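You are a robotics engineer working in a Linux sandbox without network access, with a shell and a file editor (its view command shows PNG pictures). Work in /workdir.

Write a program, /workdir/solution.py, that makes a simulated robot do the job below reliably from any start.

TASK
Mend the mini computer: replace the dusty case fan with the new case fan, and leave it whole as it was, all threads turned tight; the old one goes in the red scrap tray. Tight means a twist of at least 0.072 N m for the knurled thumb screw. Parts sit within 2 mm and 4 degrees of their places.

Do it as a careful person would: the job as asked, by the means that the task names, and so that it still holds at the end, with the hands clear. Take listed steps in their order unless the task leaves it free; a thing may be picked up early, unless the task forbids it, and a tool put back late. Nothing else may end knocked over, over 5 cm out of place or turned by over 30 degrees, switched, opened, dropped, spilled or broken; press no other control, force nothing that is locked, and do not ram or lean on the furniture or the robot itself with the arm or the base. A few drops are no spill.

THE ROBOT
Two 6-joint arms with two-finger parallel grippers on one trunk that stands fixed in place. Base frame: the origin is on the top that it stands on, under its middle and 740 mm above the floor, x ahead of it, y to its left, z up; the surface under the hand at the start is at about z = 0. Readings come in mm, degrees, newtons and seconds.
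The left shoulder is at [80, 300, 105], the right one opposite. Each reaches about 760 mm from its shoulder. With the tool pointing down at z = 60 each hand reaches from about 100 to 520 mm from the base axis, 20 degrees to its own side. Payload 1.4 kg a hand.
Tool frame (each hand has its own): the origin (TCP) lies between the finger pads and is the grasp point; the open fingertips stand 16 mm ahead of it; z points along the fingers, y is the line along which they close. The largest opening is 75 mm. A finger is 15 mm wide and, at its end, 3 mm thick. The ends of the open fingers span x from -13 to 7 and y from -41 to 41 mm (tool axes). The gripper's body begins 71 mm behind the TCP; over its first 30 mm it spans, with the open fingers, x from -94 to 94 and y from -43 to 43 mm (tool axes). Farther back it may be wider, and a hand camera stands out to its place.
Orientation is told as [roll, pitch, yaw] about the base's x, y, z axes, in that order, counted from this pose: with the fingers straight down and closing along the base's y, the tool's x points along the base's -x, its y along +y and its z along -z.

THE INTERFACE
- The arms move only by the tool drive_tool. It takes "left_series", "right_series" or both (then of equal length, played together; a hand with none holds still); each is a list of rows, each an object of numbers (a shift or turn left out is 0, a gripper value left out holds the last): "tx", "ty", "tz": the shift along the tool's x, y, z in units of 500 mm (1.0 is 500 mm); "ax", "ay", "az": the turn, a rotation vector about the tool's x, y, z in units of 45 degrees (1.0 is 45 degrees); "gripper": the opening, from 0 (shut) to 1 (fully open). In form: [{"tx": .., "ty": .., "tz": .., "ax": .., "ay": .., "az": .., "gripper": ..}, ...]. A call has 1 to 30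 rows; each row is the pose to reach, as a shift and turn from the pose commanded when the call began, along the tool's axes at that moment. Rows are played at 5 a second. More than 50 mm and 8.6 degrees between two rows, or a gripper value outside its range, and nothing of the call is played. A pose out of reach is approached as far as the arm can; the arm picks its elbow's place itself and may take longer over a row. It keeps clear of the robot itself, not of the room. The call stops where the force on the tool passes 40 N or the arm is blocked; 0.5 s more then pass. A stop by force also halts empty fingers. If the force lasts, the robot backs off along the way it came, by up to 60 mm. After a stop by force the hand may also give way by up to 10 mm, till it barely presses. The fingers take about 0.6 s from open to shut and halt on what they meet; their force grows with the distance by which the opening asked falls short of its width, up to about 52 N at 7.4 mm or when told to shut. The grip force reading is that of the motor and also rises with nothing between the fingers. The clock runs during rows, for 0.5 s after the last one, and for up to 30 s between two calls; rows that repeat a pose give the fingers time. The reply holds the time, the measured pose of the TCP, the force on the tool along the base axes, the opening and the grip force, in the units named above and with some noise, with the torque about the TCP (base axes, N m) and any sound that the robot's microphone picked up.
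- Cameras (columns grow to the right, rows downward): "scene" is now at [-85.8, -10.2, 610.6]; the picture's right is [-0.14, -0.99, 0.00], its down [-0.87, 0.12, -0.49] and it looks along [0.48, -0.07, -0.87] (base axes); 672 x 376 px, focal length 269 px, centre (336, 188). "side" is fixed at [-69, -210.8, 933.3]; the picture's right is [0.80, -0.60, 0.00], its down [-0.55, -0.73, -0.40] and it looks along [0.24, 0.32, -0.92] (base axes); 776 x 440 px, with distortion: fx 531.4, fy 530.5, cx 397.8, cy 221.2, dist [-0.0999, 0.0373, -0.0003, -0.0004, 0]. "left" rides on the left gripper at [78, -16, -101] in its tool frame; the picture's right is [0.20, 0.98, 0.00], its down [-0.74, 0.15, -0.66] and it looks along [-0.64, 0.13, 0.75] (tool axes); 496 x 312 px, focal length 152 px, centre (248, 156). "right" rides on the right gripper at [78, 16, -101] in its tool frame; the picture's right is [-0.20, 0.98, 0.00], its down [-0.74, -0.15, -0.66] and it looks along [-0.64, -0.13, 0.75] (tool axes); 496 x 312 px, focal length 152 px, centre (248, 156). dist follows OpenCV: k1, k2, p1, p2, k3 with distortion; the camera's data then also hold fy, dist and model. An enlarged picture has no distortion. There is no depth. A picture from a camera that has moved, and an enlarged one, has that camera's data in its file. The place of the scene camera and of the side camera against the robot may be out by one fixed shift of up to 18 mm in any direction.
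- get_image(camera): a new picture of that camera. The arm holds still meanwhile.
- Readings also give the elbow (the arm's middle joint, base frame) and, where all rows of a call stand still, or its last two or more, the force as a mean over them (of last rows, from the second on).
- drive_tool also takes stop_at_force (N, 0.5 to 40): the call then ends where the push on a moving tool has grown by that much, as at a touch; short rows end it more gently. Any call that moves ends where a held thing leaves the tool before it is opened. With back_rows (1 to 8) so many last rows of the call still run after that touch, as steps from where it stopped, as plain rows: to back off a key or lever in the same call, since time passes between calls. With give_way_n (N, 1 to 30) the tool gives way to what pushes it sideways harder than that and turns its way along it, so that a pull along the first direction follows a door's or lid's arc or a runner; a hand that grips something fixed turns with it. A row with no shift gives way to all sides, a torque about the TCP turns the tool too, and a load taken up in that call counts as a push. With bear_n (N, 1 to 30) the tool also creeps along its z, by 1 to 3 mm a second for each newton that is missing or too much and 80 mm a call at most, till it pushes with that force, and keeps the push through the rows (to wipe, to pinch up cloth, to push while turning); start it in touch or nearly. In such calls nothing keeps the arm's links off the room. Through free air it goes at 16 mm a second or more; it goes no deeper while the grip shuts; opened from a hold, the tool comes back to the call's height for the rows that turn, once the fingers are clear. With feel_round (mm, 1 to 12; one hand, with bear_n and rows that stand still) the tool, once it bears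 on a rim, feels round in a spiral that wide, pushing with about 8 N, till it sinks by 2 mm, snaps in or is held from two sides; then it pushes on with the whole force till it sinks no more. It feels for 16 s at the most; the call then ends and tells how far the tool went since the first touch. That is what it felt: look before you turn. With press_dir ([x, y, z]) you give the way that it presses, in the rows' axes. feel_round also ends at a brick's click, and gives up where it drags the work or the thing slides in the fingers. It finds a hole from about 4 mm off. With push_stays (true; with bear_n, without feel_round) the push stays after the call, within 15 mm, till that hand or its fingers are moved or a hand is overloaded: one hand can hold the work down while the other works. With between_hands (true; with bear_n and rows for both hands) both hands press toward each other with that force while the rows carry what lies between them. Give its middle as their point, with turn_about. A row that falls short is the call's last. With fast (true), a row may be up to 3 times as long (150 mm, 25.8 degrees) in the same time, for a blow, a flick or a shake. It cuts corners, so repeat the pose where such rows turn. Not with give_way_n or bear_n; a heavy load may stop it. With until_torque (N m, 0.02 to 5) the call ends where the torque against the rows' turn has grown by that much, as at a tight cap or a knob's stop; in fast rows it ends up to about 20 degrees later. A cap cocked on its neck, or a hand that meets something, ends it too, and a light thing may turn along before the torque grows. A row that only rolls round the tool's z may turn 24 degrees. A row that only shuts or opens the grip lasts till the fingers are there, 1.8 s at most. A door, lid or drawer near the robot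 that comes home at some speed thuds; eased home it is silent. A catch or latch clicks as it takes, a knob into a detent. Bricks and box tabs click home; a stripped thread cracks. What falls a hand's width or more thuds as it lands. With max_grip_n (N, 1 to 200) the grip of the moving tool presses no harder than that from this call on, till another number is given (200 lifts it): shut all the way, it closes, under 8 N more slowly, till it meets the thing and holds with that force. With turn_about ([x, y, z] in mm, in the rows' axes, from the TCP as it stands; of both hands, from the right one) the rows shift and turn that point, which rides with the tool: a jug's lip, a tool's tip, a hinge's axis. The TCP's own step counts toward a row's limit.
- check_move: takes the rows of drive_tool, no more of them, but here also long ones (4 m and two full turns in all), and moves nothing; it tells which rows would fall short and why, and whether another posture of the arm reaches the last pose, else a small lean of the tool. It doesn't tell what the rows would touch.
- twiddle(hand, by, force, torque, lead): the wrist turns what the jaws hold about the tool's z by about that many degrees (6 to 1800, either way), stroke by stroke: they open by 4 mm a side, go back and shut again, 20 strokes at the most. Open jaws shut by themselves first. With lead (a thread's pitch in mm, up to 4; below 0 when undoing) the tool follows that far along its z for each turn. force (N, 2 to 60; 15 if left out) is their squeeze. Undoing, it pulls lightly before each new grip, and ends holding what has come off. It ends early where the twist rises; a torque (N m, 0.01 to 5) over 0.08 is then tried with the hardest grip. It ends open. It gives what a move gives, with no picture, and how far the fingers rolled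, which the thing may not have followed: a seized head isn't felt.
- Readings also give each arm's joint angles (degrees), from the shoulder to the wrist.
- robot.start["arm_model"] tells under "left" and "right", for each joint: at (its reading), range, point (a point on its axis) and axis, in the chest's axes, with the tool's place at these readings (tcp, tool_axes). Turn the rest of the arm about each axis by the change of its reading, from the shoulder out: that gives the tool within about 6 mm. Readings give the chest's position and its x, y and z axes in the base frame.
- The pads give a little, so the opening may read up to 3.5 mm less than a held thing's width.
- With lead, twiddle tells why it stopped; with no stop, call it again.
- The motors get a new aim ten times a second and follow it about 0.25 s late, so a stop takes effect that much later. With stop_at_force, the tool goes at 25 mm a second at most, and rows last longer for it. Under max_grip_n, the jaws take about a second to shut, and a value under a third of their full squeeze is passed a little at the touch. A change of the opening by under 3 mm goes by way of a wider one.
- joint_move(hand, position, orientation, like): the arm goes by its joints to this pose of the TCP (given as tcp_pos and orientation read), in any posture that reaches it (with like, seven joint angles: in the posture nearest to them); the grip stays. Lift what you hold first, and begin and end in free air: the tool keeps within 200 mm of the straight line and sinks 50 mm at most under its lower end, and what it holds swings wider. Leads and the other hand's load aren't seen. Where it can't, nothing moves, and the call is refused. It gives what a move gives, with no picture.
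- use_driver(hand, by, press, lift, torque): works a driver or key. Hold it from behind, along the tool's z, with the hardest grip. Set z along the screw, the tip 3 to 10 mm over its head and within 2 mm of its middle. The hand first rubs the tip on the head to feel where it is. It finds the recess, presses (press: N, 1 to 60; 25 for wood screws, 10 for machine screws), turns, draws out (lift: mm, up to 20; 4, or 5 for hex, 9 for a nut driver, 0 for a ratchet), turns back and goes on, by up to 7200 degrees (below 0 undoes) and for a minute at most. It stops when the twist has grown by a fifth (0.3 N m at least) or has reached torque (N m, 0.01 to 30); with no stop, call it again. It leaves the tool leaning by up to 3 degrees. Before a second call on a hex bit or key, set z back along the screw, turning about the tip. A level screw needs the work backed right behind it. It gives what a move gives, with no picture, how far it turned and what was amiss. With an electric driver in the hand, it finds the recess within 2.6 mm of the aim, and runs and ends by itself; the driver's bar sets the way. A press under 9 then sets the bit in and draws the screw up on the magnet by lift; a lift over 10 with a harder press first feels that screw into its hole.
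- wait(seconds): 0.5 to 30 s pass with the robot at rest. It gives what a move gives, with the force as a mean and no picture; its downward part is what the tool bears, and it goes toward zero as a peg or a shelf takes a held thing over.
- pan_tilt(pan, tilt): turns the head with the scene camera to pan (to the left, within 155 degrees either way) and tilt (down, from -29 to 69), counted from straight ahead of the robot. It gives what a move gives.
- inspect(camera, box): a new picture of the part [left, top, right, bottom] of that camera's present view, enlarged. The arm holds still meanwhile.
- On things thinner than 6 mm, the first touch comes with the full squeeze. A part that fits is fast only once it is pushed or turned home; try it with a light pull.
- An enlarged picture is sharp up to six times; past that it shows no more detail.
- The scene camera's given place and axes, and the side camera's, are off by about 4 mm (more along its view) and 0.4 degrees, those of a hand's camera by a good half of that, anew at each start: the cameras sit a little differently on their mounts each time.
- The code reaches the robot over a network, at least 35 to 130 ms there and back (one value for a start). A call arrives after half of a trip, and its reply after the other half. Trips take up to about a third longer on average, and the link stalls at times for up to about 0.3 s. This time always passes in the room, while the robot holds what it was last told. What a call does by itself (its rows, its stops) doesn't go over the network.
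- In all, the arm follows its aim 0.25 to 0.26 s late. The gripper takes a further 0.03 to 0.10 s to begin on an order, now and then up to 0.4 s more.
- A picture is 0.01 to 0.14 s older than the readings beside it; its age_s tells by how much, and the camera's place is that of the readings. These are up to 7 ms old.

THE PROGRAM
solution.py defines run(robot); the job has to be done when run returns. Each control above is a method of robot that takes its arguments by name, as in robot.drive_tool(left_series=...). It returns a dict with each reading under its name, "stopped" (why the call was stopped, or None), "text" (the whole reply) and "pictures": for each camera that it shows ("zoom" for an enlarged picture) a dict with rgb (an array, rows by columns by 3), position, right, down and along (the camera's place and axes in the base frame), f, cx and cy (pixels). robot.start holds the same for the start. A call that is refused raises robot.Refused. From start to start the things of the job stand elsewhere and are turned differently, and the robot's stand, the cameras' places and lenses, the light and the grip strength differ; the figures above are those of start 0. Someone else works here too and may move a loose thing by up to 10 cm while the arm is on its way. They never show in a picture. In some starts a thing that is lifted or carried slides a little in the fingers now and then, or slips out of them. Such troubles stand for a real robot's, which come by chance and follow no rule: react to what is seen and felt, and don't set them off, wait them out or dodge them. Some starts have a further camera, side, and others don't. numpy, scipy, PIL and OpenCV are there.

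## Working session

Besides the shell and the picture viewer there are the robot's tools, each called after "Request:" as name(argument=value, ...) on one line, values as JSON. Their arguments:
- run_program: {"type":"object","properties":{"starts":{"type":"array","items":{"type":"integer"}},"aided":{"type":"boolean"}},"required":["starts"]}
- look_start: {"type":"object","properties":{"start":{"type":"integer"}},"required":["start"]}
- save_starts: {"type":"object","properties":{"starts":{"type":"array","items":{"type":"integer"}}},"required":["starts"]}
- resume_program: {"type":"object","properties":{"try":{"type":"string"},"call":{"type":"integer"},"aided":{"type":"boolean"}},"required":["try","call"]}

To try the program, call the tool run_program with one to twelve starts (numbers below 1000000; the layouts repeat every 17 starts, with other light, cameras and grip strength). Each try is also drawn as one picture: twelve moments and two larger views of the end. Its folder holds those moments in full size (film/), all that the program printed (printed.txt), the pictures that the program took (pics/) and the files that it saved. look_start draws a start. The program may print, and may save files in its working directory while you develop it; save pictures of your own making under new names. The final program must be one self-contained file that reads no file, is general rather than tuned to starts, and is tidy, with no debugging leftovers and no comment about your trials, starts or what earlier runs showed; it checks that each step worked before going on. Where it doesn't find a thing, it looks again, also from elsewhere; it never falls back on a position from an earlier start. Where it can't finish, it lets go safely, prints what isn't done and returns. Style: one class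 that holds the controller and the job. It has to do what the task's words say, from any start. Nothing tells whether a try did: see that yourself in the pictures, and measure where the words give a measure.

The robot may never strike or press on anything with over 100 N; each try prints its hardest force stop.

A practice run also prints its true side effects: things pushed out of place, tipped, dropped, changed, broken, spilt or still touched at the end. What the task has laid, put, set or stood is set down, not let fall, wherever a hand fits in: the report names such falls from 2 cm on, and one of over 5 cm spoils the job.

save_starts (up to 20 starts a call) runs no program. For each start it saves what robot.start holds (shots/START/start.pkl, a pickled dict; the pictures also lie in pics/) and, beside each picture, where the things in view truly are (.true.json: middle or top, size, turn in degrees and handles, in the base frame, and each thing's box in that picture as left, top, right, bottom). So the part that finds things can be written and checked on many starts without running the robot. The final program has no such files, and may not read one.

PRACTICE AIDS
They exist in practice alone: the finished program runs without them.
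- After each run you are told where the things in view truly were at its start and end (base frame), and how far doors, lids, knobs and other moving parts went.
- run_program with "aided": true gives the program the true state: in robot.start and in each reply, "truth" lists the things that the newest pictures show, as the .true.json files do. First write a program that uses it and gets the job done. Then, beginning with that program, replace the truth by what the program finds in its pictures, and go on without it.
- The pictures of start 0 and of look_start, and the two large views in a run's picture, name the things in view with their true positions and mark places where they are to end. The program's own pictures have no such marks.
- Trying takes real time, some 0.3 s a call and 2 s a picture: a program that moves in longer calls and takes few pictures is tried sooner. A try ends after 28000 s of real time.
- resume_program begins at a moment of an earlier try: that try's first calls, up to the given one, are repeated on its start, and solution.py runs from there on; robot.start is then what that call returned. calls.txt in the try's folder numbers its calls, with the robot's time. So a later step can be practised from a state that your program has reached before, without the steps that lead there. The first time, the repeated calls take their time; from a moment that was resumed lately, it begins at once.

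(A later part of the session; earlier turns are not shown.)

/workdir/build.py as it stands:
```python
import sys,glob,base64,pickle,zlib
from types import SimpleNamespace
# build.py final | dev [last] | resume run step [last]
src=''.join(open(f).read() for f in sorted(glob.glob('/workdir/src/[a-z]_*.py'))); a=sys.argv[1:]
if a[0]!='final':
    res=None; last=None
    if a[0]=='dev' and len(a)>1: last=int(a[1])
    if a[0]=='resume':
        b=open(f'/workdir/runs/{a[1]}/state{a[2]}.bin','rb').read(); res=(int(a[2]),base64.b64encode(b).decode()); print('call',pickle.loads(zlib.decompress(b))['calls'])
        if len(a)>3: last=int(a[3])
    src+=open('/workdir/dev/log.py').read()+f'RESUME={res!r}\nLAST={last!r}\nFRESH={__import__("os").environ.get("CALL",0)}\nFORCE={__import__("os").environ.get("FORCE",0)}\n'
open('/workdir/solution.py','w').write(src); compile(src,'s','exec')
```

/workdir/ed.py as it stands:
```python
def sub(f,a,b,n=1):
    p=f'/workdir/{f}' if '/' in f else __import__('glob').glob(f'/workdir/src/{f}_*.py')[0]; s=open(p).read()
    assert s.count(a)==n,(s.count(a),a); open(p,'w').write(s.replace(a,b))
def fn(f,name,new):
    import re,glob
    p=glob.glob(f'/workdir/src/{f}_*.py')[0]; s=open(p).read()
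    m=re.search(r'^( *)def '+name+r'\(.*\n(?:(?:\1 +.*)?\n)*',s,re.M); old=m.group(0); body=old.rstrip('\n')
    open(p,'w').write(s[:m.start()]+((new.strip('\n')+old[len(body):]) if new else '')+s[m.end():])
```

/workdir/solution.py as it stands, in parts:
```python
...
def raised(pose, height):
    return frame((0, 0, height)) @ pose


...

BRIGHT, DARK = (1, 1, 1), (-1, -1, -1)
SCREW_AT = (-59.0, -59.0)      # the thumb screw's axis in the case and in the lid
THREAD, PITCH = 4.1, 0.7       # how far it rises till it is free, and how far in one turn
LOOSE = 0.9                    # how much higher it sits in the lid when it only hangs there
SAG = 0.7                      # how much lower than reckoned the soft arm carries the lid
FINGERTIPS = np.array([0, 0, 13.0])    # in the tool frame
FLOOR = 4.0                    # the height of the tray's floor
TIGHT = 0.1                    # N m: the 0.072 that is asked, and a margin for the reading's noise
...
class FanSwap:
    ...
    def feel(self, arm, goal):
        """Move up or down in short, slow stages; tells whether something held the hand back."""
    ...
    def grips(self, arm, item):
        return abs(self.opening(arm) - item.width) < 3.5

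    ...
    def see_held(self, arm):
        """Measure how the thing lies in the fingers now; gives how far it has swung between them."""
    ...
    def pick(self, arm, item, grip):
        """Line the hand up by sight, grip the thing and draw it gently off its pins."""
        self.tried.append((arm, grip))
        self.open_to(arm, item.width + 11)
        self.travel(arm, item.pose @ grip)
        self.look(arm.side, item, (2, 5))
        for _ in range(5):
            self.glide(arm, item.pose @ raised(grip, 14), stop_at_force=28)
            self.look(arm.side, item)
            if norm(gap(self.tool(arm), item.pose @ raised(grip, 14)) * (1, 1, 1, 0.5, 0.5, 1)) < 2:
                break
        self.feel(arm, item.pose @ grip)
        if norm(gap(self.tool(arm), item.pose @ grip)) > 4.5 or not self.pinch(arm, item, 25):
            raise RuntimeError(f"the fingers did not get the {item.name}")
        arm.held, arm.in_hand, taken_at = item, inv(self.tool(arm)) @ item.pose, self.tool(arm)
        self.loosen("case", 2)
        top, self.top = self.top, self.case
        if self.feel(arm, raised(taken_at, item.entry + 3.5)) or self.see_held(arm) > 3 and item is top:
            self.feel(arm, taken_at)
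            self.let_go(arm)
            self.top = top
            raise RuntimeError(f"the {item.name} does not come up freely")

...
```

```bash
cd /workdir && python build.py final; for s in 77 79 89 91 93 58 65; do echo == $s; awk '/STEP 6/,/STEP 9/' runs/059_start$s/log.txt | grep -E "HOLDS|plan ->|RAISED|MOVED|BIGMISS|!!" | grep -v "plan -> None" | sed -E 's/ +/ /g' | cut -c1-150; done
```

```text
== 77
 438 718 BIGMISS [-3.64 2.69 -2.96 0.74 0.9 -0.1 ] joints [-0.16 -0.1 0.76 0.06 0.88 -0.28] [-92.11 15.53 70.55 80.65 87.98 3.32]
 466 718 HOLDS l y90 t20 o17:16.6; l y90 t20 o17:17.1; l y-90 t20 o17:17.2; l y90 t20 o17:17.8; l y-0 t20 o17:20.5; r y90 t20 o17:22.7; r y180 t20 o17
 482 718 plan -> [left,(0.0,21.4,18.7 y-90.0 t20.0),(120.0,56.0,0.0 y-0.0 t0.0)] from (198.1,152.7,-3.0 y-33.3 t0.0) strain 1.5 1.4
 551 787 HOLDS l y180 t0 o0:8.6; l y-90 t0 o0:4.1; r y90 t0 o0:5.3; l y180 t20 o0:9.5; l y-90 t20 o0:9.9; l y-0 t0 o0:11.3; r y180 t20 o0:12.0;
 563 787 plan -> [left,(0.0,0.0,19.5 y-90.0 t0.0),(232.5,35.0,20.3 y89.0 t0.2)] from (121.8,54.7,-2.2 y-0.1 t0.8) strain 1.7 0.1
 566 809 BIGMISS [ 3.39 1.18 -1.76 0.05 0.12 0.54] joints [-0.83 0.05 0.35 -0.32 -0.1 -0.29] [ 74.79 5.8 102.43 72. 89.16 -11.62]
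 631 875 HOLDS r y-0 t0 o42:14.4; l y180 t0 o42:15.9;
 661 875 plan -> [left,(42.0,-0.0,19.5 y180.0 t0.0),(232.0,168.0,0.0 y180.0 t0.0)] from (120.9,-122.5,0.2 y90.0 t0.5) strain 6.9 0.4
 664 898 BIGMISS [ 3.55 2.52 -2.26 0.01 0.1 0.53] joints [-0.62 -0.57 1.44 -0.84 -0.1 -0.09] [78.54 35.66 61.56 81.98 88.49 -7.77]
 668 903 RAISED pick RuntimeError('the air duct is not where it was')
 709 920 HOLDS r y-0 t0 o0:9.3; r y-0 t20 o0:15.6; r y-0 t0 o42:12.1; l y180 t0 o0:14.0;
 715 920 plan -> [right,(0.0,0.0,19.5 y-0.0 t0.0),(262.6,34.8,30.2 y-1.1 t0.1)] from (103.9,-59.7,1.7 y91.5 t1.0) strain 3.3 0.4
 774 1004 HOLDS l y-90 t20 o30:15.7; l y-90 t20 o30:18.8; l y-90 t20 o30:17.5;
 780 1004 plan -> [left,(-0.0,-25.6,21.7 y-90.0 t20.0),(264.0,248.0,0.0 y90.0 t0.0)] from (294.9,264.8,-3.3 y90.0 t0.8) strain 0.0 0.2
 822 1066 HOLDS l y-90 t0 o0:0.1;
 828 1066 plan -> [left,(0.0,0.0,22.5 y-90.0 t0.0),(242.3,23.1,42.7 y-1.0 t0.2)] from (260.8,248.4,-3.1 y89.7 t0.9) strain 0.1 0.1
== 79
 510 798 HOLDS r y180 t0 o17:12.8; l y-90 t0 o17:15.0;
 516 798 plan -> [right,(-17.0,0.0,19.5 y180.0 t0.0),(136.0,40.0,0.0 y-90.0 t0.0)] from (142.7,55.1,-2.2 y-59.8 t0.7) strain 3.8 3.2
 589 873 HOLDS l y-90 t0 o0:4.1; l y-0 t0 o0:2.7; r y-90 t0 o0:9.3; r y180 t0 o0:3.5; l y-90 t20 o0:9.2; l y90 t0 o0:10.0; r y-90 t20 o0:10.1;
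 601 873 plan -> [left,(0.0,0.0,19.5 y-0.0 t0.0),(247.0,39.1,20.5 y-0.9 t0.0)] from (137.2,38.3,-1.1 y-89.8 t0.9) strain 1.2 0.1
 675 954 HOLDS r y-0 t35 o42:22.4; l y-0 t35 o42:24.8; r y180 t35 o42:27.3; l y180 t35 o42:27.6;
 715 954 plan -> [left,(34.5,0.0,17.1 y-0.0 t35.0),(120.0,56.0,0.0 y-90.0 t0.0)] from (106.3,-103.5,-0.8 y-0.0 t0.8) strain 4.2 3.0
 766 1031 HOLDS l y-0 t0 o0:1.8; r y180 t0 o0:5.5; l y-0 t20 o0:8.4; l y-0 t0 o42:9.8;
 772 1031 plan -> [left,(0.0,0.0,19.5 y-0.0 t0.0),(277.6,38.4,30.4 y-1.0 t0.0)] from (120.5,54.9,1.7 y-90.0 t1.3) strain 1.8 0.1
 835 1107 HOLDS l y-90 t0 o30:9.2; l y90 t0 o30:10.5; l y90 t0 o30:13.3; l y-90 t0 o30:11.9;
 841 1107 plan -> [left,(0.0,30.0,22.5 y-90.0 t0.0),(136.0,56.0,0.0 y-0.0 t0.0)] from (269.5,204.2,-5.3 y0.8 t1.0) strain 0.2 0.6
 885 1173 HOLDS l y-90 t0 o0:0.9; r y90 t0 o0:3.0; l y-90 t20 o0:7.6;
 891 1173 plan -> [left,(0.0,0.0,22.5 y-90.0 t0.0),(257.4,26.6,43.0 y-1.0 t0.0)] from (136.9,58.0,-1.6 y0.2 t1.2) strain 0.9 0.1
== 89
 482 678 HOLDS l y-0 t20 o17:20.7; l y-90 t20 o17:21.3; l y-0 t20 o17:22.2; l y-90 t20 o17:22.3; l y-0 t20 o17:27.6;
 494 678 plan -> [left,(12.6,0.0,18.7 y-0.0 t20.0),(200.0,168.0,0.0 y-0.0 t0.0)] from (74.3,107.3,-2.3 y-38.8 t1.0) strain 3.0 1.1
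 550 744 HOLDS l y-0 t0 o0:0.3; l y-90 t0 o0:5.2; r y180 t0 o0:7.7;
 556 744 plan -> [left,(0.0,0.0,19.5 y-0.0 t0.0),(244.3,44.0,20.4 y0.8 t0.2)] from (200.8,169.1,-1.7 y-0.5 t0.1) strain 0.3 0.1
 630 819 HOLDS l y180 t35 o42:21.1; l y-0 t35 o42:21.4; l y180 t35 o42:26.9;
 642 819 plan -> [left,(34.5,0.0,17.1 y-0.0 t35.0),(376.0,296.0,0.0 y-0.0 t0.0)] from (347.7,280.9,1.0 y90.1 t0.1) strain 0.7 0.0
 690 878 HOLDS l y-0 t0 o0:3.0; l y-0 t20 o0:6.7; l y-0 t20 o0:7.0; l y-0 t0 o42:9.0;
 696 878 plan -> [left,(0.0,0.0,19.5 y-0.0 t0.0),(274.6,44.5,30.2 y0.7 t0.2)] from (389.6,298.0,0.0 y-0.7 t0.5) strain 0.0 0.1
 749 938 HOLDS l y-90 t0 o30:9.2; l y90 t0 o30:10.5; l y90 t0 o30:11.3; l y-90 t0 o30:15.5;
 755 938 plan -> [left,(0.0,30.0,22.5 y-90.0 t0.0),(136.0,56.0,0.0 y-0.0 t0.0)] from (269.2,201.7,-5.0 y0.3 t1.1) strain 0.2 0.6
 801 997 HOLDS l y-90 t0 o0:0.9; r y90 t0 o0:3.0; l y-90 t20 o0:7.5; l y-90 t20 o0:7.7;
 807 997 plan -> [left,(0.0,0.0,22.5 y-90.0 t0.0),(254.3,32.5,42.8 y0.8 t0.2)] from (138.2,59.4,-1.3 y-0.2 t1.2) strain 0.9 0.1
== 91
 498 688 HOLDS l y-0 t0 o17:9.1; l y90 t0 o17:9.3; l y90 t0 o17:9.5; l y-90 t0 o17:9.7; r y-0 t0 o17:15.0;
 504 688 plan -> [left,(-17.0,0.0,19.5 y-0.0 t0.0),(232.0,152.0,0.0 y-90.0 t0.0)] from (222.6,147.2,-2.4 y-46.3 t0.1) strain 0.1 0.1
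 507 703 BIGMISS [ 1.44 1.67 -3.33 0.25 0.01 0.22] joints [-0.41 0.19 0.6 -0.6 0.16 -0.2 ] [ 43.32 -4.05 111.8 68.65 88.18 -2.98]
 568 751 HOLDS l y90 t0 o0:0.0; l y-0 t0 o0:0.0; r y-90 t0 o0:6.0; l y90 t20 o0:6.7; l y-0 t20 o0:6.9; l y90 t20 o0:6.9;
 574 751 plan -> [left,(0.0,0.0,19.5 y90.0 t0.0),(231.2,-1.3,20.2 y-89.6 t0.2)] from (237.8,152.3,-2.5 y-90.3 t0.2) strain 0.0 0.2
 644 823 HOLDS r y-0 t35 o42:20.8; r y-0 t35 o42:20.8; r y-0 t35 o42:21.0; r y180 t35 o42:21.6;
 656 823 plan -> [right,(34.5,0.0,17.1 y-0.0 t35.0),(392.0,-392.0,0.0 y-90.0 t0.0)] from (396.5,-436.8,-0.7 y-90.8 t0.4) strain 0.1 0.2
 672 853 . r 10 [400.0, -443.1, 65.8] F [-5.0, 0.7, -0.6] Tz -0.04 o 29.1 !! stopped in row 8 (right hand): the held thing left the tool; the commande
 672 853 BIGMISS [ 1.56 -8.4 0.22 -0.38 0.07 0.21] joints [-1.13 0.43 -0.45 -0.94 0.13 -1.68] [-13.79 14.8 103.12 50.76 124.27 71.27]
 672 853 RAISED build_in RuntimeError('the air duct has slipped out of the fingers')
 677 865 BIGMISS [ 1.75 -2.24 3.31 -0.31 0.04 0.25] joints [ 0.32 0.47 -1.41 0.62 0.04 0.07] [-92.69 16.72 68.34 83.33 89.88 -3.41]
 695 865 HOLDS r y-0 t0 o0:0.1; r y180 t0 o0:1.3; r y-0 t20 o0:6.8; r y180 t20 o0:7.5;
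 701 865 plan -> [right,(0.0,0.0,19.5 y-0.0 t0.0),(261.4,-1.1,30.1 y0.4 t0.2)] from (402.7,-442.2,2.5 y-91.3 t0.1) strain 0.1 0.1
 742 931 BIGMISS [-3.37 1.99 -1.2 0.47 0.32 -0.45] joints [-0.42 -0.06 0.36 0.15 0.34 -0.03] [-93.33 16.32 70.09 82.98 90.26 -3.47]
 758 931 HOLDS r y90 t0 o30:9.8; l y-90 t0 o30:16.6;
 764 931 plan -> [right,(0.0,30.0,22.5 y90.0 t0.0),(120.0,-72.0,0.0 y-0.0 t0.0)] from (121.7,-123.0,-2.3 y-0.3 t1.1) strain 0.8 2.3
 778 962 . r 4 {'stop_at_force': 22} [129.7, -83.2, 36.3] F [-0.2, 0.4, 0.0] Tz 0.01 o 0.0 !! stopped in row 4 (right hand): the held thing left the t
 782 969 RAISED pick RuntimeError('the drive bridge does not come up freely')
 794 983 HOLDS r y90 t0 o0:0.6;
 800 983 plan -> [right,(0.0,0.0,22.5 y90.0 t0.0),(241.5,-13.1,42.6 y0.4 t0.3)] from (122.5,-122.4,-0.8 y0.0 t1.3) strain 0.6 0.1
== 93
 422 714 BIGMISS [-3.38 3.2 -0.5 0.52 0.5 -0.18] joints [-0.34 -0.26 0.46 0.29 0.49 -0.25] [-93.5 15.48 71.24 83.79 89.76 -1.27]
 461 714 HOLDS l y-90 t35 o17:36.6; r y180 t35 o17:38.7; l y-90 t35 o17:36.8; r y180 t35 o17:37.5;
 535 714 plan -> [right,(24.5,-0.0,17.1 y180.0 t35.0),(120.0,8.0,0.0 y-90.0 t0.0)] from (106.0,15.4,-2.5 y-45.3 t1.5) strain 3.0 3.1
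 632 800 HOLDS l y-0 t0 o0:5.2; r y180 t0 o0:4.4; l y90 t0 o0:10.2; r y90 t0 o0:11.3; l y-0 t20 o0:11.8; l y-0 t20 o0:12.1; l y-90 t20 o0:10.5; r y180
 644 800 plan -> [left,(0.0,0.0,19.5 y-0.0 t0.0),(234.5,94.8,20.8 y0.9 t0.3)] from (118.5,16.5,-1.0 y-89.1 t0.9) strain 3.2 0.1
 709 895 HOLDS l y-0 t0 o42:15.7; l y-0 t0 o42:23.0;
 722 895 plan -> [left,(-42.0,0.0,19.5 y-0.0 t0.0),(296.0,296.0,0.0 y-0.0 t0.0)] from (267.3,294.4,-0.0 y-0.2 t0.4) strain 0.7 0.1
 763 954 HOLDS l y-0 t0 o0:0.0; l y-0 t20 o0:6.9;
 769 954 plan -> [left,(0.0,0.0,19.5 y-0.0 t0.0),(264.7,95.5,30.6 y0.9 t0.2)] from (298.3,295.3,-0.0 y-0.1 t0.4) strain 0.0 0.0
 827 1022 HOLDS l y-90 t20 o30:15.9; l y-90 t20 o30:18.4; l y-90 t20 o30:19.1;
 833 1022 plan -> [left,(-0.0,-25.6,21.7 y-90.0 t20.0),(248.0,264.0,0.0 y-0.0 t0.0)] from (251.7,216.2,-2.7 y89.9 t1.0) strain 0.2 1.3
 880 1087 HOLDS l y-90 t0 o0:0.7; l y90 t0 o0:1.9; l y90 t20 o0:7.8; l y-90 t20 o0:8.2;
 886 1087 plan -> [left,(0.0,0.0,22.5 y-90.0 t0.0),(244.2,83.6,43.0 y0.9 t0.2)] from (254.0,264.3,-3.9 y0.1 t0.5) strain 0.7 0.1
== 58
 486 683 HOLDS l y-0 t20 o17:27.0; l y-0 t20 o17:21.8; l y180 t20 o17:28.4; l y180 t20 o17:23.8; l y180 t20 o17:26.7;
 578 683 plan -> [left,(12.6,0.0,18.7 y-0.0 t20.0),(120.0,152.0,0.0 y-0.0 t0.0)] from (7.3,135.2,-0.4 y-36.1 t1.1) strain 5.4 5.2
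 691 755 HOLDS l y-90 t0 o0:15.1; l y-0 t20 o0:18.7; l y-0 t0 o17:19.1; l y-0 t0 o0:19.7; l y-90 t0 o17:19.7;
 703 755 plan -> [left,(0.0,0.0,19.5 y-90.0 t0.0),(225.5,148.2,20.5 y92.3 t0.2)] from (120.3,149.2,-0.5 y-0.1 t0.2) strain 1.1 0.1
 775 833 HOLDS r y180 t20 o42:21.1; l y-0 t20 o42:21.1; l y-0 t20 o42:21.5; l y-0 t20 o42:26.1; r y180 t20 o42:28.2;
 807 833 plan -> [left,(37.6,0.0,18.7 y-0.0 t20.0),(120.0,104.0,0.0 y-90.0 t0.0)] from (120.2,40.9,2.2 y-90.3 t0.8) strain 3.4 1.6
 810 851 BIGMISS [-1.25 1.48 -4.09 0.38 -0.01 -0.28] joints [ 0.2 0.02 0.81 -0.46 0.04 -0.1 ] [ 80.24 -1.95 109.85 46.99 85.61 -13.17]
 836 894 BIGMISS [-2.06 -3.17 -2.57 -0.67 0.29 0.37] joints [-0.19 -0.27 0.91 0.03 0.32 0.1 ] [-89.54 15.66 70.82 79.07 91.05 -1.09]
 863 894 HOLDS l y-0 t0 o0:8.6; l y-0 t0 o42:12.7; r y180 t0 o0:15.6;
 869 894 plan -> [left,(0.0,0.0,19.5 y-0.0 t0.0),(255.8,149.3,30.3 y2.3 t0.2)] from (118.3,103.7,3.3 y-90.1 t1.2) strain 0.7 0.0
 872 909 BIGMISS [ 0.39 2.67 -5.1 0.31 0. 0.27] joints [-0.2 -0.18 1.35 -0.87 0.07 0.07] [ 77.97 -5.18 113.47 66.41 89.69 -15.67]
 939 961 HOLDS l y90 t20 o30:15.8; l y90 t20 o30:16.0; l y-90 t20 o30:16.4; l y-90 t20 o30:16.8; l y90 t20 o30:18.8; l y-90 t20 o30:19.1; l y-90 t20 o
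 945 961 plan -> [left,(0.0,25.6,21.7 y90.0 t20.0),(424.0,344.0,0.0 y-0.0 t0.0)] from (425.3,394.8,-1.7 y0.1 t0.4) strain 0.2 0.3
 993 1016 HOLDS l y90 t0 o0:0.2; l y-90 t0 o0:0.6; l y90 t20 o0:6.8; l y90 t20 o0:7.0; l y-90 t20 o0:7.6;
1005 1016 plan -> [left,(0.0,0.0,22.5 y90.0 t0.0),(236.0,136.7,42.8 y-177.7 t0.2)] from (429.4,344.5,-1.7 y-0.7 t0.3) strain 0.2 0.0
== 65
 475 722 HOLDS l y90 t0 o17:18.6;
 481 722 plan -> [left,(0.0,17.0,19.5 y90.0 t0.0),(184.0,136.0,0.0 y-90.0 t0.0)] from (139.3,207.2,-1.1 y-66.3 t0.2) strain 7.6 0.1
 484 738 BIGMISS [-3.18 2.45 -0.36 0.08 0.26 -0.16] joints [-0.26 -0.66 0.45 0.47 -0.09 -0.41] [ 29.35 -27.3 127.17 76.31 90.27 47.96]
 544 786 HOLDS l y-0 t0 o0:0.1; l y90 t0 o0:0.1; r y-90 t0 o0:3.4; r y90 t0 o0:5.0; l y90 t20 o0:7.5; l y-0 t20 o0:7.5;
 556 786 plan -> [left,(0.0,0.0,19.5 y90.0 t0.0),(195.3,-1.0,20.1 y-87.7 t0.1)] from (192.9,135.9,-1.6 y-90.3 t0.2) strain 0.1 0.4
 619 861 HOLDS r y-0 t20 o42:15.8; r y-0 t20 o42:15.8; r y180 t20 o42:23.6;
 662 861 plan -> [right,(37.6,0.0,18.7 y-0.0 t20.0),(152.0,120.0,0.0 y180.0 t0.0)] from (407.7,-392.4,-0.4 y-90.4 t0.2) strain 0.1 11.9
 733 941 HOLDS l y-0 t0 o0:6.5; r y-0 t0 o0:6.8; l y180 t20 o0:8.0; l y180 t0 o0:8.3; r y180 t20 o0:10.3; r y180 t0 o0:11.5; l y180 t35 o0:14.1;
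 739 941 plan -> [left,(0.0,0.0,19.5 y-0.0 t0.0),(225.3,0.2,30.1 y2.3 t0.1)] from (154.8,117.6,-1.9 y179.7 t1.2) strain 3.5 0.2
 779 1020 BIGMISS [-3.57 -2.13 0.87 -0.31 0.34 0.31] joints [-0.42 -0.13 -0.04 0.49 0.3 -0.19] [-89.49 16.3 68.88 81.82 90.5 -2.22]
 805 1020 HOLDS l y-90 t35 o30:20.9; l y-90 t35 o30:21.6; r y90 t35 o30:21.9; l y90 t35 o30:22.7; l y-90 t35 o30:23.6;
 811 1020 plan -> [left,(-0.0,-22.5,20.1 y-90.0 t35.0),(216.0,168.0,0.0 y-0.0 t0.0)] from (257.2,168.7,-3.0 y-0.1 t0.4) strain 0.3 1.4
 863 1085 HOLDS l y-90 t0 o0:0.1; l y-90 t20 o0:7.3;
 869 1085 plan -> [left,(0.0,0.0,22.5 y-90.0 t0.0),(205.1,-12.3,42.6 y2.4 t0.1)] from (227.3,168.2,-2.6 y0.5 t0.5) strain 0.1 0.3
```

```bash
cd /workdir && python - <<'E'
from ed import *
sub('e','''        if self.feel(arm, raised(taken_at, item.entry + 3.5)) or self.see_held(arm) > 3 and item is top:
''','''        stuck = self.feel(arm, raised(taken_at, item.entry + 3.5)) and self.grips(arm, item)
        if stuck or self.see_held(arm) > 3 and item is top:
''')
sub('b','''FINGERTIPS = np.array([0, 0, 13.0])    # in the tool frame
''','')
sub('b','''BRIGHT, DARK = (1, 1, 1), (-1, -1, -1)
''','''BRIGHT, DARK = (1, 1, 1), (-1, -1, -1)
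FINGERTIPS = np.array([0, 0, 13.0])    # in the tool frame
''')
E
python build.py dev && python smoke.py 3 | tail -2; python build.py final && cp solution.py final_060.py && rm -rf src_060 && cp -r src src_060; awk 'length>120' solution.py; python -m pyflakes solution.py 2>&1 | head; diff final_053.py solution.py
```

```text
The thumb screw bears 0.00 N m.
Done.
python3.13: No module named pyflakes
84,87d83
< def upright(hand):
<     return hand_pose(hand[:3, 3], yaw_of(hand))
< 
< 
132a129
> FINGERTIPS = np.array([0, 0, 13.0])    # in the tool frame
141c138
< def thing(name, size, symmetry, looks, details=(), seat=None, entry=0, width=0, grip_z=0, grip_yaws=()):
---
> def thing(name, size, symmetry, looks, details=(), seat=None, entry=0, width=0, grip_z=0, grip_yaws=(), ends=()):
144a142
>     It is gripped in its middle or, where no hand gets there, as far along it as `ends` tell.
146,147c144,146
<     leans = [moved(np.eye(4), np.array([0, 0, 0, 0, lean, 0]), np.array([0, 0, 13])) for lean in (0, -20, 20, -35, 35)]
<     grips = [hand_pose((0, 0, grip_z), yaw) @ lean for lean in leans for yaw in grip_yaws]
---
>     leans = [moved(np.eye(4), np.array([0, 0, 0, 0, lean, 0]), FINGERTIPS) for lean in (0, -20, 20, -35, 35)]
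>     grips = [hand_pose((0, 0, grip_z), yaw) @ frame((along, 0, 0)) @ lean
>              for along in (0, *ends) for lean in leans for yaw in grip_yaws]
152a152,160
> def awkwardness(grip):
>     """0 for the plain grip, upright and in the thing's middle; more where the hand leans or takes it by an end."""
>     return tilt_of(grip) / 3 + min(norm(apply(grip, FINGERTIPS)[:2]), 9)
> 
> 
> def plain(grip):
>     return hand_pose((0, 0, grip[2, 3]), yaw_of(grip))
> 
> 
185c193
<                  seat=(-12, 0, 42.5), entry=8, width=24, grip_z=22.5, grip_yaws=(90, 270))
---
>                  seat=(-12, 0, 42.5), entry=8, width=24, grip_z=22.5, grip_yaws=(90, 270), ends=(-30, 30))
194c202
<                  seat=(8.2, 12, 30), entry=8, width=54, grip_z=19.5, grip_yaws=(0, 180))
---
>                  seat=(8.2, 12, 30), entry=8, width=54, grip_z=19.5, grip_yaws=(0, 180), ends=(-42, 42))
200c208
<                  seat=(-22, 12, 20), entry=18, width=50, grip_z=19.5, grip_yaws=(0, 90, 180, 270))
---
>                  seat=(-22, 12, 20), entry=18, width=50, grip_z=19.5, grip_yaws=(0, 90, 180, 270), ends=(-17, 17))
926c934
<         options = [(strain(arm, item.pose @ grip) + self.crowding(item, item.pose @ grip) + tilt_of(grip) / 3
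---
>         options = [(strain(arm, item.pose @ grip) + self.crowding(item, item.pose @ grip) + awkwardness(grip)
938,939c946,947
<         """The arm, grip and goal with which the item is moved most easily and can be taken again upright, or None."""
<         options = [(cost + strain(arm, upright(goal @ grip)) + abs(gap(item.pose, goal)).sum() / 300, arm, grip, goal)
---
>         """The arm, grip and goal with which the item is moved most easily and can be taken again plainly, or None."""
>         options = [(cost + strain(arm, goal @ plain(grip)) + abs(gap(item.pose, goal)).sum() / 300, arm, grip, goal)
945c953
<                 cost += max(self.crowding(item, hand), self.crowding(item, upright(hand)))
---
>                 cost += max(self.crowding(item, hand), self.crowding(item, goal @ plain(grip)))
950c958
<             for poses in ([upright(hand)], way + [raised(hand, -6)]):
---
>             for poses in ([goal @ plain(grip)], way + [raised(hand, -6)]):
997c1005,1006
<         if self.feel(arm, raised(taken_at, item.entry + 3.5)) or self.see_held(arm) > 3 and item is top:
---
>         stuck = self.feel(arm, raised(taken_at, item.entry + 3.5)) and self.grips(arm, item)
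>         if stuck or self.see_held(arm) > 3 and item is top:
1201c1210
<         """Put the item in its seat; from an awkward spot it goes to a free place first, to be taken upright there."""
---
>         """Put the item in its seat; from an awkward spot it goes to a free place first, to be taken plainly there."""
1206,1207c1215,1216
<                 plain = [(cost, arm, grip) for cost, arm, grip in holds if tilt_of(grip) < 1]
<                 plan = self.plan(item, plain, alike(item, self.case.pose @ item.seat))
---
>                 plain_holds = [(cost, arm, grip) for cost, arm, grip in holds if awkwardness(grip) < 1]
>                 plan = self.plan(item, plain_holds, alike(item, self.case.pose @ item.seat))
```

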